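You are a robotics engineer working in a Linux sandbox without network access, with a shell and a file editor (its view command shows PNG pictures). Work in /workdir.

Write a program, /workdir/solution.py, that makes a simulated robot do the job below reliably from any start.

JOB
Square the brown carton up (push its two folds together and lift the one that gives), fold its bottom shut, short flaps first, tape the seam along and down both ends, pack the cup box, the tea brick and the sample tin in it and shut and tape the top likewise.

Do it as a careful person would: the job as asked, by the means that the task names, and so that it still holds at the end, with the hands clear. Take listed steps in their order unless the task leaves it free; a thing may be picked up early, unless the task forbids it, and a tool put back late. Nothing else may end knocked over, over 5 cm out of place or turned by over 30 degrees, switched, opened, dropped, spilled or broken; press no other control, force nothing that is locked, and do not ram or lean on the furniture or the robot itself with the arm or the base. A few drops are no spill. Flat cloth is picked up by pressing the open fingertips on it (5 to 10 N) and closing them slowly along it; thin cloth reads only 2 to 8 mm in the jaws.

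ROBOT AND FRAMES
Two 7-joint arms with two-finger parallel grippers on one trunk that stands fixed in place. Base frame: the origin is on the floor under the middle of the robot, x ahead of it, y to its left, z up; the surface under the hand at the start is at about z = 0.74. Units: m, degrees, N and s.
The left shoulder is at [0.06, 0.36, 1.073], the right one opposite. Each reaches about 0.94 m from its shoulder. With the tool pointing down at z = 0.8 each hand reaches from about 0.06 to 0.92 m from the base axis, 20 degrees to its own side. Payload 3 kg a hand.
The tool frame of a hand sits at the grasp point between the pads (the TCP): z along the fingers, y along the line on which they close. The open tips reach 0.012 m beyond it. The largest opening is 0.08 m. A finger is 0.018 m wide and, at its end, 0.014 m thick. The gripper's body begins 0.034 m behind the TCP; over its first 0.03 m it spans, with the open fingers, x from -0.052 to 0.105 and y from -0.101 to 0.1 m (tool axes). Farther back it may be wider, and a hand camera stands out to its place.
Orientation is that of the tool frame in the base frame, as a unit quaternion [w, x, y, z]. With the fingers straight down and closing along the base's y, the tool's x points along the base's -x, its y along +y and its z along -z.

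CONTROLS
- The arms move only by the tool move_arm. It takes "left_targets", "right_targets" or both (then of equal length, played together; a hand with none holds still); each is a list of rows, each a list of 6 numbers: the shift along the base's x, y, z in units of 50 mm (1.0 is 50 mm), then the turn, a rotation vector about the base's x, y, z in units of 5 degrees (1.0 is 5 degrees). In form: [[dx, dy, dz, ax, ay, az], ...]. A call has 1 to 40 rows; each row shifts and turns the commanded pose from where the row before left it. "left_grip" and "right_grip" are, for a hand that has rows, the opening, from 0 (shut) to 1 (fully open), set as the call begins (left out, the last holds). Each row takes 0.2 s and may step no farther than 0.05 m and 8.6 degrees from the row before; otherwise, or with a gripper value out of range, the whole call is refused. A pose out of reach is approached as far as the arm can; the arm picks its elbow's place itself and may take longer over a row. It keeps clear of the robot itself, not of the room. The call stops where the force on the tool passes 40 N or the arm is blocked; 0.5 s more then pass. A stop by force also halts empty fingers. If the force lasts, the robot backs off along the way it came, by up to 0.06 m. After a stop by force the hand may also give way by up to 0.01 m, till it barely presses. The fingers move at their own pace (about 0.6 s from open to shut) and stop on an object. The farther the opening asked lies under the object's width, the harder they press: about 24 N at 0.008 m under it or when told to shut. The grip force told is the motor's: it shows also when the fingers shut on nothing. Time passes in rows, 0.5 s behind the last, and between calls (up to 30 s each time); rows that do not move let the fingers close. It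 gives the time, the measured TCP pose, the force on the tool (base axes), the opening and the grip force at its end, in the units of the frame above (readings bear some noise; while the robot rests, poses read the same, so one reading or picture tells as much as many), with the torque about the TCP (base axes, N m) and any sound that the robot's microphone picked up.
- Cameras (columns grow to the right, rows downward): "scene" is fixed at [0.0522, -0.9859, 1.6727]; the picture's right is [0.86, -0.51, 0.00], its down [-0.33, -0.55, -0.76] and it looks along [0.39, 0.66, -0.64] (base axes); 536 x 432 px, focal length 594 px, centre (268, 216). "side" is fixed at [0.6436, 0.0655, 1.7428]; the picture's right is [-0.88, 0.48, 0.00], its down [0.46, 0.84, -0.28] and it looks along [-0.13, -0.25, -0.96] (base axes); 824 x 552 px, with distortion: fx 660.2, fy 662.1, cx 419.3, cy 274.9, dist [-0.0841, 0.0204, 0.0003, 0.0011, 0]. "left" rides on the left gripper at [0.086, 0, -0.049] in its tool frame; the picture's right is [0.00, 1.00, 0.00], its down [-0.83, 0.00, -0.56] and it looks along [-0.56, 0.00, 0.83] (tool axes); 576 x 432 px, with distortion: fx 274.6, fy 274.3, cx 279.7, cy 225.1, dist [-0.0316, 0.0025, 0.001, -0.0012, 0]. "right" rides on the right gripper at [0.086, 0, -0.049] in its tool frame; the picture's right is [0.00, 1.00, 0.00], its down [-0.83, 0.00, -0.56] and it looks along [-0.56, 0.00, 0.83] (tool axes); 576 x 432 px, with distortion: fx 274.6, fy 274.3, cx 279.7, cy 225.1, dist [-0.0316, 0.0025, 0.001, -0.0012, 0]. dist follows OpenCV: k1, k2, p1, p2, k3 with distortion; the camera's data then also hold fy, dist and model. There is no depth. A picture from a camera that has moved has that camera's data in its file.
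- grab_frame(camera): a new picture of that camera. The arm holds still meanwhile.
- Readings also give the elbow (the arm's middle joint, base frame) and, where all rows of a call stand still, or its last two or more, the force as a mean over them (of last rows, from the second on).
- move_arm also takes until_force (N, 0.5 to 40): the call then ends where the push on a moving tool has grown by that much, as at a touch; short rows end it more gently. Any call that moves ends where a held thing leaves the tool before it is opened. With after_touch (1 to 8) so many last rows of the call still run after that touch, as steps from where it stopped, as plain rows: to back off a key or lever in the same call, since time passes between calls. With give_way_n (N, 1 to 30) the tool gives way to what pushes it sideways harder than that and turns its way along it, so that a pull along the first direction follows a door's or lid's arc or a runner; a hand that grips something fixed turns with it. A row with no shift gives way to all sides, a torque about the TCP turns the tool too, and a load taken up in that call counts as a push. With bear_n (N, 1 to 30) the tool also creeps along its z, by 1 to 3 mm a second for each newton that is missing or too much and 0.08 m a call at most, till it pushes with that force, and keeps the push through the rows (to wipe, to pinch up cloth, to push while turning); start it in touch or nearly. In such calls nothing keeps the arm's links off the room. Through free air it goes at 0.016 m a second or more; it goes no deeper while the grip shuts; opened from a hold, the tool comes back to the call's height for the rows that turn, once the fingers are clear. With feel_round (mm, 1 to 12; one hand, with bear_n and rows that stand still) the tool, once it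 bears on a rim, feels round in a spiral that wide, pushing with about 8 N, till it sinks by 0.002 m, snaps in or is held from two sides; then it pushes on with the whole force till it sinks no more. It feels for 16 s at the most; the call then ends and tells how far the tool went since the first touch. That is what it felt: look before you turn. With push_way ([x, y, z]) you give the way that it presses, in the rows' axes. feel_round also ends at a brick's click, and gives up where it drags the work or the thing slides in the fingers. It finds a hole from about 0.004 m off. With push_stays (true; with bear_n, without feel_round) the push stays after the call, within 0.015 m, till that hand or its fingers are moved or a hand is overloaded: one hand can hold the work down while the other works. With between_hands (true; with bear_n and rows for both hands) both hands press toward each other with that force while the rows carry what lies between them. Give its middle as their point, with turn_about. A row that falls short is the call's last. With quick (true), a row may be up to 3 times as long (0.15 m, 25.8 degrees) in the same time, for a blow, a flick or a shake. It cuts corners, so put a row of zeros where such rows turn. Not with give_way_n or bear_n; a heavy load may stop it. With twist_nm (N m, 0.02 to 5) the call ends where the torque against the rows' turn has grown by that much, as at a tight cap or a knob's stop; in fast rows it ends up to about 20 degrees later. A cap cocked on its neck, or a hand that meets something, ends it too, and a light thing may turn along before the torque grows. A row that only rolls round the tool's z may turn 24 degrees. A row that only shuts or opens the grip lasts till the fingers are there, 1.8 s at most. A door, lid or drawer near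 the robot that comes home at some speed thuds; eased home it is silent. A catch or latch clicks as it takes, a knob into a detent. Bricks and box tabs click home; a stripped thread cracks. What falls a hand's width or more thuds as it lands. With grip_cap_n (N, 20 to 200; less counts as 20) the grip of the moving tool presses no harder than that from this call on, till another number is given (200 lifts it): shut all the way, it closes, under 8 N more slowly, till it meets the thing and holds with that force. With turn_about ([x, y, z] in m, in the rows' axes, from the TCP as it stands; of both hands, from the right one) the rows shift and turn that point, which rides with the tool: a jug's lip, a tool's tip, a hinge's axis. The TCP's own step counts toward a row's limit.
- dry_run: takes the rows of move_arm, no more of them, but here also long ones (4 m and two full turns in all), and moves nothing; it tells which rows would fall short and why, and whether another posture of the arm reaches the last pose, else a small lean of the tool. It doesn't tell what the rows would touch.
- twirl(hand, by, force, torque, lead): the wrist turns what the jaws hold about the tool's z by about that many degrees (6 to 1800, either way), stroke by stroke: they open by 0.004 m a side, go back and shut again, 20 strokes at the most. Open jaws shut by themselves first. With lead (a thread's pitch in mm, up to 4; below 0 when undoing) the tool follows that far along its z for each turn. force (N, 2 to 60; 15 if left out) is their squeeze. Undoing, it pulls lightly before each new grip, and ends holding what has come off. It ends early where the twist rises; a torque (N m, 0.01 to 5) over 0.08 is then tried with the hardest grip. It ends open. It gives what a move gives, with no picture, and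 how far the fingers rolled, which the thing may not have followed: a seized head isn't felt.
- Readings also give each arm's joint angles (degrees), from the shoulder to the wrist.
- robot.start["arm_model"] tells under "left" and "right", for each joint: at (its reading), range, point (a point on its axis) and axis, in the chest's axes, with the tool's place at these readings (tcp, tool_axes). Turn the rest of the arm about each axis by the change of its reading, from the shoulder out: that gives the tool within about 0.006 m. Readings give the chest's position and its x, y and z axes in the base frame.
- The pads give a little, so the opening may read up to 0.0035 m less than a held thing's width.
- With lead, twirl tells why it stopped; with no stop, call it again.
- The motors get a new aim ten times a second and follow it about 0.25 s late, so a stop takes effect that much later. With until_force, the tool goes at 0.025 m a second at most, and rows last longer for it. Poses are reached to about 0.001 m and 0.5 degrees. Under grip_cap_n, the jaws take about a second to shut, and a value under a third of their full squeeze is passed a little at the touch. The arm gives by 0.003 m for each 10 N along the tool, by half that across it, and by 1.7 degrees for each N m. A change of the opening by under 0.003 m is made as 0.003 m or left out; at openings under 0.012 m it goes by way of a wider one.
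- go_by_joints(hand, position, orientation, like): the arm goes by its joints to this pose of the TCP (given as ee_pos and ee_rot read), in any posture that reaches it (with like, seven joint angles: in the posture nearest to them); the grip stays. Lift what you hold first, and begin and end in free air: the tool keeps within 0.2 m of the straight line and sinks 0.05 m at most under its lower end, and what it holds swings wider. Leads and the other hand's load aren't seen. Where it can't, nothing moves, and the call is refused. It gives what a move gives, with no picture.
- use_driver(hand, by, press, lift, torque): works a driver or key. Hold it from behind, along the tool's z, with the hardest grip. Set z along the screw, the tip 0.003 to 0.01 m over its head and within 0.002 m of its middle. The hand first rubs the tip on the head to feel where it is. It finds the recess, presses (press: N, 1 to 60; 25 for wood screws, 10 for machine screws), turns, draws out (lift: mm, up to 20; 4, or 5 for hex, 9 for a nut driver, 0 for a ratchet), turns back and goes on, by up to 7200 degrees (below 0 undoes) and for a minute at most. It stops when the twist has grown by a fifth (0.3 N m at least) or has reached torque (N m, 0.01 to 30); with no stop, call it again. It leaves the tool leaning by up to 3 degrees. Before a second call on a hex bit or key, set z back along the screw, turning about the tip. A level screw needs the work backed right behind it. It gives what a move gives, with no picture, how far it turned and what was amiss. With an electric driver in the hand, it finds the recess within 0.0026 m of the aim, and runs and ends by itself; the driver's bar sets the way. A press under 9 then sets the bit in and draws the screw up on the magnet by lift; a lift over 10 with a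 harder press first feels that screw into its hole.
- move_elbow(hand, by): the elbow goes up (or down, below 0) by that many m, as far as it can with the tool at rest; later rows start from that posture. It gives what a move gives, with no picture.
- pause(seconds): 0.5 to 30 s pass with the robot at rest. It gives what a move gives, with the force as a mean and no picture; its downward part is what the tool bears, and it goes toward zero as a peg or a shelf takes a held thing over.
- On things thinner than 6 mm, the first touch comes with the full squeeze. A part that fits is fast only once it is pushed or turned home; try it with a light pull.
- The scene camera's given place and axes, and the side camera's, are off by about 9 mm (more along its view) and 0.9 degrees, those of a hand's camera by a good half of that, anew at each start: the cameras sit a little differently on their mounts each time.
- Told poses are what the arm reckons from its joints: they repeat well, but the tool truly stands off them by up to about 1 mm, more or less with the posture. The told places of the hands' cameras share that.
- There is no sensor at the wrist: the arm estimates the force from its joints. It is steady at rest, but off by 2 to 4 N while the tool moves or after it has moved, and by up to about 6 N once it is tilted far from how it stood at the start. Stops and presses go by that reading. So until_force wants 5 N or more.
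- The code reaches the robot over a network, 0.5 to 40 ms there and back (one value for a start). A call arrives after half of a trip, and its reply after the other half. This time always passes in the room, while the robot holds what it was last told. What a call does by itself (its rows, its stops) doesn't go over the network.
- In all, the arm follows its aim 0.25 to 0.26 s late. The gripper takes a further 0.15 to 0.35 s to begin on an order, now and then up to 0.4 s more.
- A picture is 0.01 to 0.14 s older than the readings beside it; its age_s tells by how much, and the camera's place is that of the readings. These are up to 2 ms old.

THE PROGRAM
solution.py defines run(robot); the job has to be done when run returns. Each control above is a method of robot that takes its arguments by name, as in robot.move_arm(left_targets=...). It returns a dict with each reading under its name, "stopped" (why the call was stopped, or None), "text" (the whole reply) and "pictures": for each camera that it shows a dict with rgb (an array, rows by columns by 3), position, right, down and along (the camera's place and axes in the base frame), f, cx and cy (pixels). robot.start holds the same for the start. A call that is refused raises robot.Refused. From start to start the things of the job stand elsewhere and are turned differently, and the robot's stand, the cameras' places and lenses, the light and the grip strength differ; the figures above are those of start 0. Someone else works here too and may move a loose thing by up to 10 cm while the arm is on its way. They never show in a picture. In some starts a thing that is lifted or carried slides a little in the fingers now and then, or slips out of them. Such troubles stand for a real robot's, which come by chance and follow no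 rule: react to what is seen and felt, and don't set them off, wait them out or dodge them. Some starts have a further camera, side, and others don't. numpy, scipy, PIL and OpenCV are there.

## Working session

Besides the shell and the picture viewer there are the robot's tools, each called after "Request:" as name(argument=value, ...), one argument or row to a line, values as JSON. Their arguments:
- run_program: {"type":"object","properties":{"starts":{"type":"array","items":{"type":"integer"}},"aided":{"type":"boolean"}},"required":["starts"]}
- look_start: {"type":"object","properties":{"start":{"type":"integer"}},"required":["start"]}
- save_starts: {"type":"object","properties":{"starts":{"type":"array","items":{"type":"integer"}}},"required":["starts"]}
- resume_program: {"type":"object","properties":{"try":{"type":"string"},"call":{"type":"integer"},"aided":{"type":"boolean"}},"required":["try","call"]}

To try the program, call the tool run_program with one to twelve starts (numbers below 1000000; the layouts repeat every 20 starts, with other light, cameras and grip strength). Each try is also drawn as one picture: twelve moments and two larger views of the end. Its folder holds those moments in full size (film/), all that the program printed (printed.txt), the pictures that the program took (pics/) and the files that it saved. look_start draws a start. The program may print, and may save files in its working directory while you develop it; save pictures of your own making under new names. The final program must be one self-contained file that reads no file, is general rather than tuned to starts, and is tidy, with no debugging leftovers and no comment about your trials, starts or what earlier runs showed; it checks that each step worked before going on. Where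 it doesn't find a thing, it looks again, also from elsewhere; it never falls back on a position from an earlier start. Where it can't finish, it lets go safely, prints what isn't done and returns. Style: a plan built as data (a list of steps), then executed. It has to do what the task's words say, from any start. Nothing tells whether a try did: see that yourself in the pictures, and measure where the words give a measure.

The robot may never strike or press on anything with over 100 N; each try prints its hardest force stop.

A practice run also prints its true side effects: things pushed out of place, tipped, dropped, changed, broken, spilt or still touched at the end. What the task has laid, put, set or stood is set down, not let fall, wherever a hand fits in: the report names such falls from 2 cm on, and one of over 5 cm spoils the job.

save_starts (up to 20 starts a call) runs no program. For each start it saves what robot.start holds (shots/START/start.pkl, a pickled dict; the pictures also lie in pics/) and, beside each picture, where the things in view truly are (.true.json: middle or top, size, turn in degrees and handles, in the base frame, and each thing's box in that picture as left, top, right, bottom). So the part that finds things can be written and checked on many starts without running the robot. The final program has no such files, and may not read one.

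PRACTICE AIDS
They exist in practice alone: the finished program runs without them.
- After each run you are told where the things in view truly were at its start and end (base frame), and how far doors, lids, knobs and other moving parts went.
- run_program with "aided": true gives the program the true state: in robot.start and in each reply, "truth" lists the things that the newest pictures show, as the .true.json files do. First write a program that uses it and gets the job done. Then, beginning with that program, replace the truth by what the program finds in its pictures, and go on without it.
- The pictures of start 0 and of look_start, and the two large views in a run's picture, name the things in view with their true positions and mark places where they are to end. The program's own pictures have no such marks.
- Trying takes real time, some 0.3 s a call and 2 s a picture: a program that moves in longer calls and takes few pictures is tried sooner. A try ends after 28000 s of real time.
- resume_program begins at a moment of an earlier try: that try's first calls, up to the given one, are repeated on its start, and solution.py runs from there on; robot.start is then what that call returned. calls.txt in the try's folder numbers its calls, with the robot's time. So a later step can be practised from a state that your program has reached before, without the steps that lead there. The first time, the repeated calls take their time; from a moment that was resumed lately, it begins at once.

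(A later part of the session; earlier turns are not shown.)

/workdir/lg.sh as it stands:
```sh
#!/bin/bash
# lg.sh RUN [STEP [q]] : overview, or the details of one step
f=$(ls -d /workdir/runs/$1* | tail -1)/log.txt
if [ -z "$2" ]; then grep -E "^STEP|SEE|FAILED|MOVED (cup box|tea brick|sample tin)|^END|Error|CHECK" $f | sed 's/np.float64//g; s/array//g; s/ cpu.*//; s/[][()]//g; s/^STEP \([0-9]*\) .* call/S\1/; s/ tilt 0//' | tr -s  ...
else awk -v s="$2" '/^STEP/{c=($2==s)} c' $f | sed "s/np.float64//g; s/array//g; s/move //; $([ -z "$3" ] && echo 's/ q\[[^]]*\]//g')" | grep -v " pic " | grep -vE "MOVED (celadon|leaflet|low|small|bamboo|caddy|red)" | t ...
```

Request:
run_program(
  starts=[53,54,56,57,58,59,41,44],
  aided=true,
)

```text
start 53: the program ran to its end; ended at 677 s after 342 calls; force stops 0; side effects: cup box was let fall 4 cm into its place; sample tin was let fall 4 cm into its place; picture: runs/069_start53/film.png
truly, at the start (base frame, m): brown carton middle [0.484, -0.242, 0.742], turned -135.0 degrees; cup box middle [0.355, 0.09, 0.762], turned 20.0 degrees; brown carton inside top [0.449, -0.207, 0.813], turned -135.0 degrees; tea brick middle [0.525, -0.01, 0.753], turned 78.0 degrees; sample tin middle [0.53, 0.101, 0.762], turned 121.0 degrees; brown carton back top flap middle [0.45, -0.406, 0.751], turned to 0.0 degrees (shut 90.0, open 0.0); brown carton back wall middle [0.385, -0.341, 0.751], turned to 178.0 degrees (shut 90.0, open 0.0); brown carton right top flap middle [0.426, -0.424, 0.744], turned to -0.0 degrees (shut 90.0, open 0.0); brown carton right wall middle [0.364, -0.363, 0.744], turned to 2.0 degrees (shut 90.0, open 0.0); small caddy middle [0.473, 0.215, 0.765], turned 90.0 degrees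; brown carton front top flap middle [0.549, -0.307, 0.742], turned to 0.0 degrees (shut 90.0, open 0.0); brown carton back bottom flap middle [0.321, -0.277, 0.751], turned to 0.0 degrees (shut 90.0, open 0.0); brown carton left top flap middle [0.567, -0.283, 0.748], turned to 0.0 degrees (shut 90.0, open 0.0); brown carton right bottom flap middle [0.302, -0.301, 0.744], turned to -0.0 degrees (shut 90.0, open 0.0); brown carton left wall middle [0.505, -0.221, 0.748], turned to 2.0 degrees (shut 90.0, open 0.0); celadon strainer middle [0.555, 0.245, 0.752], turned 90.0 degrees
truly, at the end (base frame, m): brown carton middle [0.524, -0.132, 0.797], turned -153.0 degrees; cup box middle [0.519, -0.057, 0.769], turned -153.0 degrees; brown carton inside top [0.491, -0.068, 0.748], turned -153.0 degrees; tea brick middle [0.483, -0.072, 0.801], turned 117.0 degrees; sample tin middle [0.436, -0.097, 0.769], turned 27.0 degrees; brown carton left top flap middle [0.549, -0.04, 0.849], turned to 90.0 degrees (shut 90.0, open 0.0); brown carton right top flap middle [0.429, -0.098, 0.849], turned to 90.0 degrees (shut 90.0, open 0.0); brown carton back top flap middle [0.47, -0.038, 0.853], turned to 90.3 degrees (shut 90.0, open 0.0); brown carton front top flap middle [0.508, -0.1, 0.853], turned to 90.3 degrees (shut 90.0, open 0.0); brown carton left wall middle [0.58, -0.023, 0.797], turned to 87.8 degrees (shut 90.0, open 0.0); brown carton right wall middle [0.398, -0.115, 0.797], turned to 87.8 degrees (shut 90.0, open 0.0); brown carton back wall middle [0.454, -0.006, 0.797], turned to 92.2 degrees (shut 90.0, open 0.0); small caddy middle [0.473, 0.215, 0.765], turned 90.0 degrees; celadon strainer middle [0.555, 0.245, 0.752], turned 90.0 degrees; leaflet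 middle [0.804, 0.18, 0.873], turned -90.0 degrees; brown carton left bottom flap middle [0.549, -0.04, 0.745], turned to 89.7 degrees (shut 90.0, open 0.0)
truly, parts that move: brown carton back top flap turns from 90 (shut) to 0 (open) degrees: 0 at the start, -96.8 to 90.3 on the way, 90.3 at the end; brown carton back wall turns from 90 (shut) to 0 (open) degrees: 178 at the start, 45 to 178 on the way, 92.2 at the end; brown carton right top flap turns from 90 (shut) to 0 (open) degrees: -0 at the start, -2.9 to 142.9 on the way, 90 at the end; brown carton right wall turns from 90 (shut) to 0 (open) degrees: 2 at the start, 2 to 135 on the way, 87.8 at the end; brown carton front top flap turns from 90 (shut) to 0 (open) degrees: 0 at the start, -98.8 to 90.3 on the way, 90.3 at the end; brown carton back bottom flap turns from 90 (shut) to 0 (open) degrees: 0 at the start, -0.2 to 90.4 on the way, 90 at the end; brown carton left top flap turns from 90 (shut) to 0 (open) degrees: 0 at the start, -2 to 144.3 on the way, 90 at the end; brown carton right bottom flap turns from 90 (shut) to 0 (open) degrees: -0 at the start, -0 to 149.7 on the way, 89.7 at the end
All steps are done.

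start 54: the program ran to its end; ended at 678 s after 341 calls; force stops 0; side effects: cup box was let fall 3 cm into its place; sample tin was let fall 4 cm into its place; picture: runs/069_start54/film.png
truly, at the start (base frame, m): brown carton middle [0.601, -0.07, 0.742], turned -146.0 degrees; cup box middle [0.435, 0.171, 0.762], turned -105.0 degrees; brown carton inside top [0.573, -0.029, 0.813], turned -146.0 degrees; tea brick middle [0.55, 0.176, 0.753], turned -93.0 degrees; sample tin middle [0.643, 0.28, 0.762], turned 3.0 degrees; clay lid rest middle [0.42, 0.375, 0.753], turned 90.0 degrees; small caddy middle [0.573, 0.365, 0.765], turned 90.0 degrees; celadon cup middle [0.495, 0.42, 0.755], turned 90.0 degrees; celadon cup middle [0.42, 0.46, 0.755], turned 90.0 degrees; caddy stopper middle [0.573, 0.44, 0.751], turned 90.0 degrees; brown carton back top flap middle [0.536, -0.224, 0.751], turned to 0.0 degrees (shut 90.0, open 0.0); brown carton back wall middle [0.485, -0.148, 0.751], turned to 178.0 degrees (shut 90.0, open 0.0); brown carton right top flap middle [0.508, -0.237, 0.744], turned to -0.0 degrees (shut 90.0, open 0.0); brown carton right wall middle [0.46, -0.165, 0.744], turned to 2.0 degrees (shut 90.0, open 0.0); celadon strainer middle [0.655, 0.395, 0.752], turned 90.0 degrees; celadon cup middle [0.495, 0.5, 0.755], turned 90.0 degrees
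truly, at the end (base frame, m): brown carton middle [0.524, -0.096, 0.797], turned -153.0 degrees; cup box middle [0.518, -0.024, 0.769], turned 27.0 degrees; brown carton inside top [0.492, -0.032, 0.748], turned -153.0 degrees; tea brick middle [0.483, -0.035, 0.801], turned -63.0 degrees; sample tin middle [0.437, -0.059, 0.769], turned -17.0 degrees; brown carton right top flap middle [0.429, -0.062, 0.849], turned to 90.0 degrees (shut 90.0, open 0.0); brown carton left top flap middle [0.549, -0.005, 0.849], turned to 90.0 degrees (shut 90.0, open 0.0); brown carton front top flap middle [0.508, -0.064, 0.853], turned to 90.3 degrees (shut 90.0, open 0.0); brown carton back top flap middle [0.47, -0.002, 0.853], turned to 90.3 degrees (shut 90.0, open 0.0); brown carton right wall middle [0.398, -0.079, 0.797], turned to 87.5 degrees (shut 90.0, open 0.0); brown carton left wall middle [0.58, 0.013, 0.797], turned to 87.5 degrees (shut 90.0, open 0.0); brown carton back wall middle [0.454, 0.03, 0.797], turned to 92.5 degrees (shut 90.0, open 0.0); brown carton left bottom flap middle [0.549, -0.005, 0.745], turned to 89.7 degrees (shut 90.0, open 0.0); brown carton front bottom flap middle [0.508, -0.064, 0.742], turned to 90.0 degrees (shut 90.0, open 0.0); brown carton back bottom flap middle [0.47, -0.002, 0.742], turned to 90.0 degrees (shut 90.0, open 0.0); small caddy middle [0.573, 0.365, 0.765], turned 90.0 degrees
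truly, parts that move: brown carton back top flap turns from 90 (shut) to 0 (open) degrees: 0 at the start, -97.1 to 90.3 on the way, 90.3 at the end; brown carton back wall turns from 90 (shut) to 0 (open) degrees: 178 at the start, 45 to 178 on the way, 92.5 at the end; brown carton right top flap turns from 90 (shut) to 0 (open) degrees: -0 at the start, -3.3 to 143.5 on the way, 90 at the end; brown carton right wall turns from 90 (shut) to 0 (open) degrees: 2 at the start, 2 to 135 on the way, 87.5 at the end; brown carton right bottom flap turns from 90 (shut) to 0 (open) degrees: -0 at the start, -0 to 150 on the way, 89.7 at the end; brown carton back bottom flap turns from 90 (shut) to 0 (open) degrees: 0 at the start, -0.5 to 90.4 on the way, 90 at the end; brown carton front top flap turns from 90 (shut) to 0 (open) degrees: 0 at the start, -99.1 to 90.3 on the way, 90.3 at the end; brown carton left bottom flap turns from 90 (shut) to 0 (open) degrees: 0 at the start, 0 to 150.2 on the way, 89.7 at the end
All steps are done.

start 56: the program ran to its end; ended at 690 s after 345 calls; force stops 0; side effects: cup box was let fall 4 cm into its place; sample tin was let fall 4 cm into its place; picture: runs/069_start56/film.png
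truly, at the start (base frame, m): brown carton middle [0.52, -0.174, 0.742], turned -98.0 degrees; cup box middle [0.353, 0.086, 0.762], turned -70.0 degrees; brown carton inside top [0.471, -0.167, 0.813], turned -98.0 degrees; tea brick middle [0.613, 0.021, 0.753], turned 73.0 degrees; sample tin middle [0.452, 0.018, 0.762], turned 172.0 degrees; brown carton back wall middle [0.501, -0.312, 0.751], turned to 178.0 degrees (shut 90.0, open 0.0); brown carton right wall middle [0.497, -0.342, 0.744], turned to 2.0 degrees (shut 90.0, open 0.0); brown carton back top flap middle [0.592, -0.324, 0.751], turned to 0.0 degrees (shut 90.0, open 0.0); brown carton back bottom flap middle [0.411, -0.3, 0.751], turned to 0.0 degrees (shut 90.0, open 0.0); brown carton right top flap middle [0.584, -0.354, 0.744], turned to -0.0 degrees (shut 90.0, open 0.0); brown carton right bottom flap middle [0.411, -0.33, 0.744], turned to -0.0 degrees (shut 90.0, open 0.0); leaflet middle [0.804, 0.23, 0.873], turned -90.0 degrees; brown carton left wall middle [0.524, -0.144, 0.748], turned to 2.0 degrees (shut 90.0, open 0.0); brown carton front top flap middle [0.611, -0.186, 0.742], turned to 0.0 degrees (shut 90.0, open 0.0); brown carton front bottom flap middle [0.43, -0.161, 0.742], turned to 0.0 degrees (shut 90.0, open 0.0); small caddy middle [0.473, 0.265, 0.765], turned 90.0 degrees
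truly, at the end (base frame, m): brown carton middle [0.524, -0.095, 0.797], turned -153.0 degrees; cup box middle [0.517, -0.022, 0.769], turned 27.0 degrees; brown carton inside top [0.491, -0.031, 0.748], turned -153.0 degrees; tea brick middle [0.483, -0.035, 0.802], turned 118.0 degrees; sample tin middle [0.438, -0.062, 0.769], turned 37.0 degrees; brown carton right top flap middle [0.429, -0.061, 0.849], turned to 90.0 degrees (shut 90.0, open 0.0); brown carton left top flap middle [0.548, -0.004, 0.849], turned to 90.0 degrees (shut 90.0, open 0.0); brown carton front top flap middle [0.507, -0.063, 0.853], turned to 90.3 degrees (shut 90.0, open 0.0); brown carton back top flap middle [0.469, -0.002, 0.853], turned to 90.3 degrees (shut 90.0, open 0.0); brown carton right wall middle [0.398, -0.079, 0.797], turned to 87.6 degrees (shut 90.0, open 0.0); brown carton left wall middle [0.579, 0.014, 0.797], turned to 87.6 degrees (shut 90.0, open 0.0); brown carton back wall middle [0.453, 0.03, 0.797], turned to 92.4 degrees (shut 90.0, open 0.0); small caddy middle [0.473, 0.265, 0.765], turned 90.0 degrees; celadon strainer middle [0.555, 0.295, 0.752], turned 90.0 degrees; brown carton left bottom flap middle [0.548, -0.004, 0.745], turned to 89.7 degrees (shut 90.0, open 0.0); leaflet middle [0.804, 0.23, 0.873], turned -90.0 degrees
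truly, parts that move: brown carton back wall turns from 90 (shut) to 0 (open) degrees: 178 at the start, 45 to 178 on the way, 92.4 at the end; brown carton right wall turns from 90 (shut) to 0 (open) degrees: 2 at the start, 2 to 135 on the way, 87.6 at the end; brown carton back top flap turns from 90 (shut) to 0 (open) degrees: 0 at the start, -96.7 to 90.3 on the way, 90.3 at the end; brown carton back bottom flap turns from 90 (shut) to 0 (open) degrees: 0 at the start, -0.3 to 90.3 on the way, 90 at the end; brown carton right top flap turns from 90 (shut) to 0 (open) degrees: -0 at the start, -3.1 to 143.6 on the way, 90 at the end; brown carton right bottom flap turns from 90 (shut) to 0 (open) degrees: -0 at the start, -0 to 149.5 on the way, 89.7 at the end; brown carton left wall turns from 90 (shut) to 0 (open) degrees: 2 at the start, 2 to 135 on the way, 87.6 at the end; brown carton front top flap turns from 90 (shut) to 0 (open) degrees: 0 at the start, -97.3 to 90.3 on the way, 90.3 at the end
All steps are done.

start 57: the program ran to its end; ended at 690 s after 349 calls; force stops 0; side effects: cup box was let fall 3 cm into its place; sample tin was let fall 4 cm into its place; picture: runs/069_start57/film.png
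truly, at the start (base frame, m): brown carton middle [0.519, -0.177, 0.742], turned -64.0 degrees; cup box middle [0.431, 0.084, 0.762], turned 130.0 degrees; brown carton inside top [0.475, -0.199, 0.813], turned -64.0 degrees; tea brick middle [0.554, 0.016, 0.753], turned -135.0 degrees; sample tin middle [0.579, 0.175, 0.762], turned 173.0 degrees; brown carton left bottom flap middle [0.427, -0.188, 0.748], turned to 0.0 degrees (shut 90.0, open 0.0); brown carton front bottom flap middle [0.437, -0.217, 0.742], turned to 0.0 degrees (shut 90.0, open 0.0); brown carton left wall middle [0.506, -0.15, 0.748], turned to 2.0 degrees (shut 90.0, open 0.0); brown carton back bottom flap middle [0.499, -0.343, 0.751], turned to 0.0 degrees (shut 90.0, open 0.0); brown carton back wall middle [0.581, -0.302, 0.751], turned to 178.0 degrees (shut 90.0, open 0.0); brown carton left top flap middle [0.584, -0.111, 0.748], turned to 0.0 degrees (shut 90.0, open 0.0); brown carton front top flap middle [0.601, -0.136, 0.742], turned to 0.0 degrees (shut 90.0, open 0.0); small caddy middle [0.523, 0.265, 0.765], turned 90.0 degrees; celadon strainer middle [0.605, 0.295, 0.752], turned 90.0 degrees; brown carton back top flap middle [0.663, -0.262, 0.751], turned to 0.0 degrees (shut 90.0, open 0.0); leaflet middle [0.854, 0.23, 0.873], turned -90.0 degrees
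truly, at the end (base frame, m): brown carton middle [0.524, -0.096, 0.797], turned -153.0 degrees; cup box middle [0.517, -0.025, 0.769], turned -154.0 degrees; brown carton inside top [0.491, -0.032, 0.748], turned -153.0 degrees; tea brick middle [0.483, -0.037, 0.802], turned 117.0 degrees; sample tin middle [0.438, -0.064, 0.769], turned 101.0 degrees; brown carton left top flap middle [0.548, -0.004, 0.849], turned to 90.0 degrees (shut 90.0, open 0.0); brown carton right top flap middle [0.429, -0.062, 0.849], turned to 90.0 degrees (shut 90.0, open 0.0); brown carton back top flap middle [0.47, -0.002, 0.853], turned to 90.3 degrees (shut 90.0, open 0.0); brown carton front top flap middle [0.508, -0.064, 0.853], turned to 90.3 degrees (shut 90.0, open 0.0); brown carton left wall middle [0.58, 0.013, 0.797], turned to 87.6 degrees (shut 90.0, open 0.0); brown carton right wall middle [0.398, -0.079, 0.797], turned to 87.6 degrees (shut 90.0, open 0.0); brown carton back wall middle [0.454, 0.03, 0.797], turned to 92.4 degrees (shut 90.0, open 0.0); small caddy middle [0.523, 0.265, 0.765], turned 90.0 degrees; brown carton left bottom flap middle [0.548, -0.004, 0.745], turned to 89.7 degrees (shut 90.0, open 0.0); celadon strainer middle [0.605, 0.295, 0.752], turned 90.0 degrees; brown carton back bottom flap middle [0.47, -0.002, 0.742], turned to 90.0 degrees (shut 90.0, open 0.0)
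truly, parts that move: brown carton left bottom flap turns from 90 (shut) to 0 (open) degrees: 0 at the start, 0 to 149.6 on the way, 89.7 at the end; brown carton front bottom flap turns from 90 (shut) to 0 (open) degrees: 0 at the start, 0 to 90.3 on the way, 90 at the end; brown carton left wall turns from 90 (shut) to 0 (open) degrees: 2 at the start, 2 to 135 on the way, 87.6 at the end; brown carton back bottom flap turns from 90 (shut) to 0 (open) degrees: 0 at the start, -1.3 to 90.4 on the way, 90 at the end; brown carton back wall turns from 90 (shut) to 0 (open) degrees: 178 at the start, 45 to 178 on the way, 92.4 at the end; brown carton left top flap turns from 90 (shut) to 0 (open) degrees: 0 at the start, -1.2 to 144.2 on the way, 90 at the end; brown carton front top flap turns from 90 (shut) to 0 (open) degrees: 0 at the start, -98.8 to 90.3 on the way, 90.3 at the end; brown carton back top flap turns from 90 (shut) to 0 (open) degrees: 0 at the start, -98 to 90.3 on the way, 90.3 at the end
All steps are done.

start 58: the program ran to its end; ended at 662 s after 339 calls; force stops 0; side effects: cup box was let fall 4 cm into its place; sample tin was let fall 4 cm into its place; picture: runs/069_start58/film.png
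truly, at the start (base frame, m): brown carton middle [0.468, -0.164, 0.742], turned -106.0 degrees; cup box middle [0.339, 0.02, 0.762], turned -39.0 degrees; brown carton inside top [0.42, -0.151, 0.813], turned -106.0 degrees; tea brick middle [0.48, 0.138, 0.753], turned 42.0 degrees; sample tin middle [0.621, 0.142, 0.762], turned 28.0 degrees; leaflet middle [0.728, -0.226, 0.873], turned -96.0 degrees; brown carton back top flap middle [0.518, -0.324, 0.751], turned to 0.0 degrees (shut 90.0, open 0.0); celadon strainer middle [0.555, 0.295, 0.752], turned 90.0 degrees; small caddy middle [0.473, 0.265, 0.765], turned 90.0 degrees; leaflet middle [0.804, 0.23, 0.873], turned -90.0 degrees; brown carton right top flap middle [0.506, -0.351, 0.744], turned to -0.0 degrees (shut 90.0, open 0.0); bamboo scoop middle [0.623, 0.34, 0.747], turned -90.0 degrees; celadon pitcher middle [0.555, 0.39, 0.766], turned -90.0 degrees; caddy stopper middle [0.473, 0.34, 0.751], turned 90.0 degrees; brown carton back wall middle [0.43, -0.299, 0.751], turned to 178.0 degrees (shut 90.0, open 0.0); brown carton right wall middle [0.422, -0.328, 0.744], turned to 2.0 degrees (shut 90.0, open 0.0)
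truly, at the end (base frame, m): brown carton middle [0.474, -0.095, 0.797], turned -153.0 degrees; cup box middle [0.47, -0.021, 0.769], turned 27.0 degrees; brown carton inside top [0.442, -0.031, 0.748], turned -153.0 degrees; tea brick middle [0.433, -0.036, 0.801], turned 117.0 degrees; sample tin middle [0.389, -0.063, 0.769], turned -36.0 degrees; brown carton right top flap middle [0.38, -0.061, 0.849], turned to 90.0 degrees (shut 90.0, open 0.0); brown carton left top flap middle [0.499, -0.003, 0.849], turned to 90.0 degrees (shut 90.0, open 0.0); brown carton front top flap middle [0.458, -0.063, 0.853], turned to 90.3 degrees (shut 90.0, open 0.0); brown carton back top flap middle [0.42, -0.001, 0.853], turned to 90.3 degrees (shut 90.0, open 0.0); brown carton right wall middle [0.348, -0.078, 0.797], turned to 87.7 degrees (shut 90.0, open 0.0); brown carton left wall middle [0.53, 0.014, 0.797], turned to 87.7 degrees (shut 90.0, open 0.0); brown carton back wall middle [0.404, 0.031, 0.797], turned to 92.3 degrees (shut 90.0, open 0.0); small caddy middle [0.473, 0.265, 0.765], turned 90.0 degrees; celadon strainer middle [0.555, 0.295, 0.752], turned 90.0 degrees; brown carton left bottom flap middle [0.499, -0.003, 0.745], turned to 89.7 degrees (shut 90.0, open 0.0); brown carton front bottom flap middle [0.458, -0.063, 0.742], turned to 90.0 degrees (shut 90.0, open 0.0)
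truly, parts that move: brown carton back top flap turns from 90 (shut) to 0 (open) degrees: 0 at the start, -97.8 to 90.3 on the way, 90.3 at the end; brown carton right top flap turns from 90 (shut) to 0 (open) degrees: -0 at the start, -2.9 to 143.5 on the way, 90 at the end; brown carton back wall turns from 90 (shut) to 0 (open) degrees: 178 at the start, 45 to 178 on the way, 92.3 at the end; brown carton right wall turns from 90 (shut) to 0 (open) degrees: 2 at the start, 2 to 135 on the way, 87.7 at the end; brown carton back bottom flap turns from 90 (shut) to 0 (open) degrees: 0 at the start, -1.4 to 90.3 on the way, 90 at the end; brown carton right bottom flap turns from 90 (shut) to 0 (open) degrees: -0 at the start, -0 to 149.8 on the way, 89.7 at the end; brown carton front bottom flap turns from 90 (shut) to 0 (open) degrees: 0 at the start, 0 to 90.3 on the way, 90 at the end; brown carton left bottom flap turns from 90 (shut) to 0 (open) degrees: 0 at the start, 0 to 149.2 on the way, 89.7 at the end
All steps are done.

start 59: the program ran to its end; ended at 694 s after 344 calls; force stops 0; side effects: cup box was let fall 3 cm into its place; sample tin was let fall 4 cm into its place; picture: runs/069_start59/film.png
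truly, at the start (base frame, m): brown carton middle [0.523, -0.061, 0.742], turned -117.0 degrees; cup box middle [0.414, 0.185, 0.762], turned 170.0 degrees; brown carton inside top [0.478, -0.039, 0.813], turned -117.0 degrees; tea brick middle [0.332, 0.087, 0.753], turned -7.0 degrees; sample tin middle [0.326, -0.005, 0.762], turned -34.0 degrees; small caddy middle [0.473, 0.365, 0.765], turned 90.0 degrees; celadon strainer middle [0.555, 0.395, 0.752], turned 90.0 degrees; brown carton back top flap middle [0.541, -0.227, 0.751], turned to 0.0 degrees (shut 90.0, open 0.0); brown carton back wall middle [0.459, -0.186, 0.751], turned to 178.0 degrees (shut 90.0, open 0.0); brown carton right top flap middle [0.524, -0.252, 0.744], turned to -0.0 degrees (shut 90.0, open 0.0); leaflet middle [0.773, -0.254, 0.873], turned -88.0 degrees; brown carton front top flap middle [0.604, -0.103, 0.742], turned to 0.0 degrees (shut 90.0, open 0.0); caddy stopper middle [0.473, 0.44, 0.751], turned 90.0 degrees; brown carton left top flap middle [0.614, -0.074, 0.748], turned to 0.0 degrees (shut 90.0, open 0.0); brown carton right wall middle [0.446, -0.213, 0.744], turned to 2.0 degrees (shut 90.0, open 0.0); leaflet middle [0.804, 0.33, 0.873], turned -90.0 degrees
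truly, at the end (base frame, m): brown carton middle [0.511, -0.096, 0.797], turned -153.0 degrees; cup box middle [0.508, -0.022, 0.769], turned -154.0 degrees; brown carton inside top [0.479, -0.032, 0.748], turned -153.0 degrees; tea brick middle [0.47, -0.035, 0.801], turned -61.0 degrees; sample tin middle [0.427, -0.065, 0.769], turned -145.0 degrees; brown carton left top flap middle [0.536, -0.005, 0.849], turned to 90.0 degrees (shut 90.0, open 0.0); brown carton right top flap middle [0.417, -0.062, 0.849], turned to 90.0 degrees (shut 90.0, open 0.0); brown carton front top flap middle [0.495, -0.064, 0.853], turned to 90.3 degrees (shut 90.0, open 0.0); brown carton back top flap middle [0.458, -0.002, 0.853], turned to 90.3 degrees (shut 90.0, open 0.0); brown carton left wall middle [0.567, 0.013, 0.797], turned to 87.6 degrees (shut 90.0, open 0.0); brown carton right wall middle [0.386, -0.079, 0.797], turned to 87.6 degrees (shut 90.0, open 0.0); brown carton back wall middle [0.441, 0.029, 0.797], turned to 92.4 degrees (shut 90.0, open 0.0); brown carton left bottom flap middle [0.536, -0.005, 0.745], turned to 89.7 degrees (shut 90.0, open 0.0); brown carton front bottom flap middle [0.495, -0.064, 0.742], turned to 90.0 degrees (shut 90.0, open 0.0); brown carton back bottom flap middle [0.458, -0.002, 0.742], turned to 90.0 degrees (shut 90.0, open 0.0); red tape gun middle [0.461, -0.408, 0.769], turned -4.0 degrees
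truly, parts that move: brown carton back top flap turns from 90 (shut) to 0 (open) degrees: 0 at the start, -96.8 to 90.3 on the way, 90.3 at the end; brown carton back wall turns from 90 (shut) to 0 (open) degrees: 178 at the start, 45 to 178 on the way, 92.4 at the end; brown carton right top flap turns from 90 (shut) to 0 (open) degrees: -0 at the start, -3.1 to 143.6 on the way, 90 at the end; brown carton front top flap turns from 90 (shut) to 0 (open) degrees: 0 at the start, -96.9 to 90.3 on the way, 90.3 at the end; brown carton left top flap turns from 90 (shut) to 0 (open) degrees: 0 at the start, -1.5 to 144.1 on the way, 90 at the end; brown carton right wall turns from 90 (shut) to 0 (open) degrees: 2 at the start, 2 to 135 on the way, 87.6 at the end; brown carton back bottom flap turns from 90 (shut) to 0 (open) degrees: 0 at the start, 0 to 90.4 on the way, 90 at the end; brown carton right bottom flap turns from 90 (shut) to 0 (open) degrees: -0 at the start, -0 to 149.8 on the way, 89.7 at the end
All steps are done.

start 41: the program ran to its end; ended at 159 s after 103 calls; force stops 2, the hardest at 40 N; side effects: none; picture: runs/069_start41/film.png
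truly, at the start (base frame, m): brown carton middle [0.546, -0.034, 0.742], turned -115.0 degrees; cup box middle [0.459, 0.288, 0.762], turned 7.0 degrees; brown carton inside top [0.501, -0.013, 0.813], turned -115.0 degrees; tea brick middle [0.612, 0.247, 0.753], turned 105.0 degrees; sample tin middle [0.501, 0.175, 0.762], turned 63.0 degrees; small caddy middle [0.573, 0.415, 0.765], turned 90.0 degrees; celadon cup middle [0.495, 0.47, 0.755], turned 90.0 degrees; caddy stopper middle [0.573, 0.49, 0.751], turned 90.0 degrees; celadon strainer middle [0.655, 0.445, 0.752], turned 90.0 degrees; brown carton back wall middle [0.488, -0.161, 0.751], turned to 178.0 degrees (shut 90.0, open 0.0); brown carton back bottom flap middle [0.405, -0.123, 0.751], turned to 0.0 degrees (shut 90.0, open 0.0); clay lid rest middle [0.42, 0.425, 0.753], turned 90.0 degrees; brown carton front bottom flap middle [0.463, 0.004, 0.742], turned to 0.0 degrees (shut 90.0, open 0.0); brown carton left bottom flap middle [0.479, 0.03, 0.748], turned to 0.0 degrees (shut 90.0, open 0.0); brown carton left wall middle [0.559, -0.007, 0.748], turned to 2.0 degrees (shut 90.0, open 0.0); celadon cup middle [0.495, 0.55, 0.755], turned 90.0 degrees
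truly, at the end (base frame, m): cup box middle [0.459, 0.288, 0.762], turned 7.0 degrees; brown carton inside top [0.46, 0.039, 0.813], turned -91.0 degrees; tea brick middle [0.612, 0.247, 0.753], turned 105.0 degrees; sample tin middle [0.549, 0.325, 0.762], turned 48.0 degrees; brown carton back wall middle [0.508, -0.068, 0.837], turned to 139.3 degrees (shut 90.0, open 0.0); brown carton back top flap middle [0.6, -0.069, 0.837], turned to 0.0 degrees (shut 90.0, open 0.0); brown carton back bottom flap middle [0.417, -0.066, 0.837], turned to 0.0 degrees (shut 90.0, open 0.0); brown carton left wall middle [0.511, 0.086, 0.791], turned to 40.7 degrees (shut 90.0, open 0.0); brown carton left top flap middle [0.598, 0.085, 0.791], turned to 0.1 degrees (shut 90.0, open 0.0); brown carton right wall middle [0.507, -0.116, 0.788], turned to 40.7 degrees (shut 90.0, open 0.0); brown carton right top flap middle [0.595, -0.117, 0.788], turned to -0.0 degrees (shut 90.0, open 0.0); brown carton left bottom flap middle [0.423, 0.088, 0.791], turned to 0.1 degrees (shut 90.0, open 0.0); brown carton right bottom flap middle [0.42, -0.115, 0.788], turned to -0.0 degrees (shut 90.0, open 0.0)
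truly, parts that move: brown carton back wall turns from 90 (shut) to 0 (open) degrees: 178 at the start, 90.8 to 178 on the way, 139.3 at the end; brown carton back bottom flap turns from 90 (shut) to 0 (open) degrees: 0 at the start, 0 to 0 on the way, 0 at the end; brown carton front bottom flap turns from 90 (shut) to 0 (open) degrees: 0 at the start, 0 to 0.3 on the way, 0.2 at the end; brown carton left bottom flap turns from 90 (shut) to 0 (open) degrees: 0 at the start, 0 to 0.1 on the way, 0.1 at the end; brown carton left wall turns from 90 (shut) to 0 (open) degrees: 2 at the start, 2 to 89.2 on the way, 40.7 at the end; brown carton right bottom flap turns from 90 (shut) to 0 (open) degrees: -0 at the start, -0 to -0 on the way, -0 at the end; brown carton right wall turns from 90 (shut) to 0 (open) degrees: 2 at the start, 2 to 89.2 on the way, 40.7 at the end; brown carton right top flap turns from 90 (shut) to 0 (open) degrees: -0 at the start, -0 to -0 on the way, -0 at the end
square the carton up: stopped in row 8 (left hand): the force on the tool passed its limit at 40 N (the readings are from after the stop); the commanded pose is now the measured one
square the carton up: the carton has sprung back
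square the carton up: stopped in row 6 (left hand): the force on the tool passed its limit at 40 N (the readings are from after the stop); the commanded pose is now the measured one
Not done: square the carton up; stand it bottom up; fold the short bottom flaps; turn its seam away from the robot; fold the long bottom flaps; set it for taping the bottom; tape the bottom; set it straight; roll it onto its end; roll it upright; open its top wide; pack the cup box; pack the tea brick; pack the sample tin; fold the short top flaps; fold the long top flaps; set it for taping the top; tape the top

start 44: the program ran to its end; ended at 826 s after 414 calls; force stops 1, the hardest at 40 N; side effects: cup box was let fall 4 cm into its place; sample tin was let fall 3 cm into its place; picture: runs/069_start44/film.png
truly, at the start (base frame, m): brown carton middle [0.436, -0.173, 0.742], turned -62.0 degrees; cup box middle [0.354, 0.088, 0.762], turned -161.0 degrees; brown carton inside top [0.392, -0.196, 0.813], turned -62.0 degrees; tea brick middle [0.478, 0.023, 0.753], turned 61.0 degrees; sample tin middle [0.589, 0.126, 0.762], turned 29.0 degrees; brown carton back wall middle [0.501, -0.296, 0.751], turned to 178.0 degrees (shut 90.0, open 0.0); brown carton back bottom flap middle [0.421, -0.339, 0.751], turned to 0.0 degrees (shut 90.0, open 0.0); brown carton back top flap middle [0.582, -0.253, 0.751], turned to 0.0 degrees (shut 90.0, open 0.0); red tape gun middle [0.521, -0.528, 0.769], turned 16.0 degrees; brown carton front bottom flap middle [0.355, -0.216, 0.742], turned to 0.0 degrees (shut 90.0, open 0.0); brown carton left wall middle [0.421, -0.146, 0.748], turned to 2.0 degrees (shut 90.0, open 0.0); brown carton front top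 flap middle [0.516, -0.13, 0.742], turned to 0.0 degrees (shut 90.0, open 0.0); brown carton left bottom flap middle [0.344, -0.187, 0.748], turned to 0.0 degrees (shut 90.0, open 0.0); brown carton left top flap middle [0.499, -0.105, 0.748], turned to 0.0 degrees (shut 90.0, open 0.0); small caddy middle [0.523, 0.265, 0.765], turned 90.0 degrees; celadon strainer middle [0.605, 0.295, 0.752], turned 90.0 degrees
truly, at the end (base frame, m): brown carton middle [0.525, -0.096, 0.797], turned -153.0 degrees; cup box middle [0.519, -0.021, 0.769], turned 27.0 degrees; brown carton inside top [0.492, -0.032, 0.748], turned -153.0 degrees; tea brick middle [0.485, -0.036, 0.801], turned -62.0 degrees; sample tin middle [0.44, -0.062, 0.769], turned -53.0 degrees; brown carton left top flap middle [0.549, -0.005, 0.849], turned to 89.9 degrees (shut 90.0, open 0.0); brown carton right top flap middle [0.43, -0.062, 0.849], turned to 89.9 degrees (shut 90.0, open 0.0); brown carton back top flap middle [0.471, -0.002, 0.853], turned to 90.3 degrees (shut 90.0, open 0.0); brown carton front top flap middle [0.508, -0.064, 0.853], turned to 90.1 degrees (shut 90.0, open 0.0); brown carton left wall middle [0.581, 0.013, 0.797], turned to 87.5 degrees (shut 90.0, open 0.0); brown carton right wall middle [0.399, -0.079, 0.797], turned to 87.5 degrees (shut 90.0, open 0.0); brown carton back wall middle [0.455, 0.03, 0.797], turned to 92.5 degrees (shut 90.0, open 0.0); small caddy middle [0.523, 0.265, 0.765], turned 90.0 degrees; celadon strainer middle [0.605, 0.295, 0.752], turned 90.0 degrees; brown carton left bottom flap middle [0.549, -0.005, 0.745], turned to 89.7 degrees (shut 90.0, open 0.0); brown carton back bottom flap middle [0.471, -0.002, 0.742], turned to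 90.0 degrees (shut 90.0, open 0.0)
truly, parts that move: brown carton back wall turns from 90 (shut) to 0 (open) degrees: 178 at the start, 45 to 178 on the way, 92.5 at the end; brown carton back bottom flap turns from 90 (shut) to 0 (open) degrees: 0 at the start, -0.1 to 90.4 on the way, 90 at the end; brown carton back top flap turns from 90 (shut) to 0 (open) degrees: 0 at the start, -98.6 to 90.3 on the way, 90.3 at the end; brown carton front bottom flap turns from 90 (shut) to 0 (open) degrees: 0 at the start, -0.2 to 90.4 on the way, 90 at the end; brown carton left wall turns from 90 (shut) to 0 (open) degrees: 2 at the start, 2 to 135 on the way, 87.5 at the end; brown carton front top flap turns from 90 (shut) to 0 (open) degrees: 0 at the start, -97.8 to 90.1 on the way, 90.1 at the end; brown carton left bottom flap turns from 90 (shut) to 0 (open) degrees: 0 at the start, 0 to 150 on the way, 89.7 at the end; brown carton left top flap turns from 90 (shut) to 0 (open) degrees: 0 at the start, -1.6 to 144.2 on the way, 89.9 at the end
make room for the carton: stopped in row 5 (left hand): the force on the tool passed its limit at 40 N (the readings are from after the stop); the commanded pose is now the measured one
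All steps are done.
```

```bash
cd /workdir; ./lg.sh 069_start41; ./lg.sh 069_start41 3 q | head -70
```

```text
S0 0 t=0
S1 12 t=10 | SEE sample tin q0.90 err -1.7 -0.4 -34.5
S2 25 t=33 | SEE carton 0.517 -0.098 -114.5 q0.96 err 0.3, -0.6, 0.5 rw=2 | SEE carton 0.502 -0.099 -92.2 q0.98 err -0.4, -0.2, -0.2 rw=2
S3 37 t=51 | FAILED stopped in row 8 left hand: the force on the tool passed its limit at 40 N the readings are from after | SEE carton 0.509 -0.106 -93.0 q0.84 22. err 0.2, 2.8, 0.0 rw=20 | FAILED check
S3 58 t=84 | FAILED the carton has sprung back | SEE carton 0.508 -0.030 -91.0 q0.89 32. err -0.9, 9.2, 0.0 rw=31 | FAILED check
S3 84 t=126 | FAILED stopped in row 6 left hand: the force on the tool passed its limit at 40 N the readings are from after | SEE carton 0.508 -0.016 -90.8 q0.87 43. err -0.9, -1.2, 0.3 rw=40 | FAILED check |END call 103 159.3 rw=40
STEP 3 square the carton up call 37 t=51
 .38 54s l[0.509 0.086 0.77 ] F[-1 1 0] g48 q[ 18 30 11 132 -1 16 -63] r[ 0.494 -0.287 0.775] F[2 0 0] g48 q[ 1 21 6 146 -10 13 -71] 
 .39 55s l[0.509 0.086 0.756] F[-1 1 1] g48 q[ 19 32 11 131 -2 15 -63] 
 .40 57s l[0.509 0.086 0.753] F[0 1 1] g48 q[ 19 32 11 131 -2 14 -63] row 8 (left hand): the force on the tool changed by as much 
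 .41 58s r[ 0.494 -0.287 0.759] F[2 0 0] g48 q[ 2 24 5 146 -11 11 -70] 
 .42 61s r[ 0.495 -0.27 0.76 ] F[ 0 0 -2] g48 q[ 5 24 5 145 -11 12 -68] row 9 (right hand): the force on the tool changed by as muc 
 .43 62s l[0.51 0.088 0.753] F[-2 28 5] g48 q[ 20 32 10 131 -2 15 -62] r[ 0.495 -0.27 0.76 ] F[ -1 -30 2] g48 q[ 5 24 5 145 -11 12 -67] 
 .44 63s l[0.51 0.089 0.753] F[-1 29 5] g48 q[ 20 32 10 131 -3 15 -62] r[ 0.496 -0.268 0.774] F[ 1 -28 0] g48 q[ 4 22 6 145 -11 14 -68] rw=7 
 .45 64s l[0.51 0.089 0.753] F[-1 18 3] g48 q[ 19 32 10 131 -2 15 -62] r[ 0.496 -0.265 0.792] F[ 0 -17 2] g48 q[ 3 18 8 146 -9 16 -69] rw=15 
 .46 65s l[0.51 0.09 0.753] F[-2 12 2] g48 q[ 19 32 10 131 -2 15 -62] r[ 0.496 -0.259 0.807] F[ 1 -13 2] g48 q[ 3 16 9 146 -8 18 -69] rw=21 
 .47 66s l[0.51 0.091 0.753] F[0 7 2] g48 q[ 18 32 11 131 -2 14 -63] r[ 0.496 -0.246 0.829] F[ 2 -9 4] g48 q[ 13 13 3 144 -22 28 -53] rw=31 
 .48 68s l[0.509 0.091 0.753] F[-3 7 2] g48 q[ 18 32 11 131 -2 14 -63] r[ 0.497 -0.229 0.851] F[ 2 -7 1] g48 q[ 21 13 1 137 -33 45 -39] rw=41 
 .49 70s l[0.51 0.091 0.753] F[-2 8 1] g48 q[ 18 32 11 131 -2 14 -63] r[ 0.498 -0.21 0.868] F[ 0 -7 4] g48 q[ 26 16 2 131 -36 58 -33] rw=51 
 .50 72s l[0.51 0.093 0.753] F[-1 2 1] g48 q[ 16 32 12 132 -2 14 -64] r[ 0.499 -0.199 0.876] F[ 2 -2 2] g48 q[ 28 17 3 128 -37 65 -32] row 8 (left hand): the force on the
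 FAILED stopped in row 8 (left hand): the force on the tool passed its limit at 40 N (the readings are from after the stop); the commanded pose is now the measured one
 .51 74s l[0.51 0.092 0.753] F[-1 2 0] g60 q[ 18 32 11 132 -2 14 -63] 
 .52 77s l[0.51 0.092 1. ] F[ 0 0 -1] g60 q[ 11 0 18 131 8 46 -68] rw=20 
 .53 78s r[ 0.499 -0.198 0.877] F[ 3 0 -1] g60 q[ 28 17 3 128 -37 65 -32] 
 .54 80s r[ 0.498 -0.199 1. ] F[ 4 1 -1] g60 q[ 28 4 5 125 -32 78 -41] 
 .55 82s l[0.529 0.093 1.173] F[-2 0 1] g80 q[ 11 -2 17 105 4 80 -62] r[ 0.528 -0.291 1.172] F[1 1 0] g80 q[ 19 -13 -10 117 0 80 -81] 
 .56 84s go_b l[0.528 0.093 1.173] F[-2 0 2] g80 q[ 32 -2 -3 105 3 80 -62] 
 locate card 0.5085 -0.1061 -93.0 q0.84 [22.]
 SEE carton 0.509 -0.106 -93.0 q0.84 [22.] err (([0.2, 2.8]), (0.0)) rw=20 cpu 1.4
 FAILED check
STEP 3 square the carton up call 58 t=84
 .59 88s l[0.518 0.075 0.77 ] F[-1 0 0] g48 q[ 31 30 1 129 15 18 -76] r[ 0.499 -0.288 0.812] F[2 2 2] g48 q[ 18 15 -7 147 6 19 -82] 
 .60 90s l[0.518 0.075 0.757] F[-2 0 2] g48 q[ 31 32 2 128 15 17 -76] 
 .61 92s l[0.518 0.075 0.753] F[-1 0 2] g48 q[ 30 33 2 128 15 17 -76] row 8 (left hand): the force on the tool changed by as much 
 .62 93s r[ 0.499 -0.288 0.797] F[2 0 2] g48 q[ 17 17 -6 147 6 17 -83] 
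 .63 94s l[0.518 0.069 0.753] F[-3 19 4] g48 q[ 32 33 1 127 15 17 -74] r[ 0.5 -0.281 0.799] F[ 2 -20 6] g48 q[ 18 17 -7 146 6 17 -81] 
 .64 96s l[0.518 0.07 0.753] F[-1 16 3] g48 q[ 31 33 1 127 15 17 -75] r[ 0.501 -0.265 0.828] F[ 2 -16 6] g48 q[ 32 14 -18 144 -12 27 -61] rw=34 
 .65 97s l[0.518 0.07 0.753] F[-1 15 2] g48 q[ 31 33 1 127 15 17 -75] r[ 0.501 -0.248 0.85 ] F[ 3 -15 11] g48 q[ 42 14 -21 138 -27 43 -44] rw=44 
 .66 100s l[0.518 0.07 0.753] F[-1 16 2] g48 q[ 31 33 1 127 15 17 -75] r[ 0.503 -0.228 0.868] F[ 1 -12 13] g48 q[ 46 16 -20 132 -30 55 -38] rw=55 
 .67 102s l[0.518 0.071 0.754] F[-3 19 3] g48 q[ 29 33 4 128 17 16 -77] r[ 0.503 -0.216 0.875] F[ 3 -17 9] g48 q[ 48 18 -19 128 -31 62 -36] rw=60 
 .68 104s l[0.519 0.075 0.755] F[-3 27 5] g48 q[ 27 33 5 129 18 15 -78] r[ 0.504 -0.205 0.881] F[ 2 -21 10] g48 q[ 48 19 -19 127 -31 64 -36] rw=65 
 .69 105s l[0.52 0.078 0.757] F[ 0 14 4] g48 q[ 28 32 4 129 17 16 -78] rw=67 
 .70 106s l[0.52 0.085 0.759] F[-2 13 5] g48 q[ 27 32 4 129 17 16 -78] r[ 0.505 -0.189 0.887] F[ 0 -16 18] g48 q[ 49 19 -18 125 -29 66 -36] rw=72 
 .71 108s l[0.52 0.091 0.76 ] F[-3 14 7] g48 q[ 26 32 5 130 17 16 -79] r[ 0.506 -0.176 0.891] F[ 1 -17 20] g48 q[ 52 20 -19 123 -28 67 -37] rw=78 
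 .72 109s l[0.52 0.098 0.761] F[-1 14 8] g48 q[ 25 31 5 131 17 15 -80] r[ 0.507 -0.163 0.893] F[ 1 -10 22] g48 q[ 52 21 -18 121 -27 68 -36] rw=83 
 .73 110s l[0.521 0.104 0.761] F[ 0 16 8] g48 q[ 24 31 5 131 18 15 -81] r[ 0.507 -0.15 0.894] F[ -1 -10 21] g48 q[ 52 22 -18 120 -26 69 -36] rw=88 
 .74 113s r[ 0.508 -0.149 0.894] F[ 2 -10 20] g48 q[ 52 22 -18 120 -26 69 -36] 
 .75 115s l[0.527 0.264 1.053] F[-2 0 0] g48 q[ 15 -11 -5 134 6 56 -86] rw=42 
 .76 116s r[ 0.507 -0.135 0.85 ] F[2 3 1] g48 q[ 52 28 -16 118 -25 65 -35] rw=38 
 FAILED the carton has sprung back
 .77 118s l[0.528 0.264 1.053] F[-2 -1 0] g60 q[ 15 -11 -5 134 6 56 -86] rw=31 
 .78 119s l[0.528 0.264 1.173] F[0 0 0] g60 q[ 15 -16 -5 121 5 74 -84] 
 .79 121s r[ 0.508 -0.135 0.835] F[ 3 3 -1] g60 q[ 52 29 -16 118 -25 64 -34] 
 .80 123s r[ 0.507 -0.135 0.986] F[ 1 2 -3] g60 q[ 52 13 -16 116 -27 80 -40] 
 .81 125s l[0.534 0.086 1.173] F[-3 2 1] g80 q[ 22 -1 7 104 3 80 -61] r[ 0.534 -0.299 1.173] F[2 2 0] g80 q[ 42 -15 -32 116 -6 80 -78] 
 .82 126s go_b r[ 0.535 -0.299 1.173] F[1 1 1] g80 q[ 7 -12 0 116 2 80 -84] 
 locate card 0.5078 -0.0298 -91.0 q0.89 [32.]
 SEE carton 0.508 -0.030 -91.0 q0.89 [32.] err (([-0.9, 9.2]), (0.0)) rw=31 cpu 1.2
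 FAILED check
STEP 3 square the carton up call 84 t=126
 .85 131s l[0.511 0.144 0.771] F[1 1 0] g48 q[ 19 27 6 137 10 15 -76] r[ 0.505 -0.207 0.835] F[2 2 0] g48 q[ 12 14 7 141 -18 29 -54] 
 .86 133s l[0.511 0.144 0.756] F[-1 0 1] g48 q[ 19 29 6 136 10 13 -76] 
 .87 136s l[0.511 0.144 0.753] F[-2 0 2] g48 q[ 19 30 6 136 10 13 -76] row 8 (left hand): the force on the tool changed by as much 
 .88 137s r[ 0.505 -0.206 0.82 ] F[0 1 3] g48 q[ 12 17 6 140 -19 27 -53] 
 .89 138s l[0.511 0.139 0.753] F[-2 16 1] g48 q[ 19 30 7 135 10 12 -76] r[ 0.506 -0.199 0.822] F[ 2 -14 8] g48 q[ 13 17 7 140 -19 28 -52] rw=33 
 .90 140s l[0.511 0.139 0.753] F[-2 15 0] g48 q[ 19 30 7 135 10 13 -76] r[ 0.506 -0.178 0.85 ] F[-1 -9 8] g48 q[ 24 18 4 131 -30 49 -37] rw=46 
 .91 142s l[0.511 0.139 0.753] F[-2 15 0] g48 q[ 18 30 7 136 10 12 -76] r[ 0.507 -0.158 0.867] F[ 1 -10 9] g48 q[ 29 20 5 124 -34 62 -32] rw=56 
 .92 144s l[0.511 0.141 0.753] F[0 4 1] g48 q[ 15 30 10 136 11 12 -78] r[ 0.507 -0.153 0.871] F[4 1 2] g48 q[ 30 21 5 122 -34 66 -32] row 6 (left hand): the force on the 
 FAILED stopped in row 6 (left hand): the force on the tool passed its limit at 40 N (the readings are from after the stop); the commanded pose is now the measured one
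 .93 146s l[0.511 0.14 0.753] F[0 4 0] g60 q[ 16 30 9 136 11 12 -77] rw=58 
 .94 148s l[0.511 0.14 1.001] F[0 0 0] g60 q[ 14 -4 10 135 10 46 -74] rw=40 
 .95 150s r[ 0.507 -0.152 0.871] F[ 4 0 -2] g60 q[ 30 21 5 122 -34 66 -31] 
 .96 151s r[ 0.507 -0.152 1. ] F[ 4 1 -4] g60 q[ 30 9 6 119 -30 80 -40] 
 .97 153s l[0.535 0.162 1.173] F[ 0 -1 0] g80 q[ 12 -6 9 110 3 80 -70] r[ 0.534 -0.221 1.173] F[0 1 0] g80 q[ 20 -10 -4 114 1 80 -74] 
 locate card 0.5081 -0.0162 -90.8 q0.87 [43.]
 SEE carton 0.508 -0.016 -90.8 q0.87 [43.] err (([-0.9, -1.2]), (0.3)) rw=40 cpu 2.0
```

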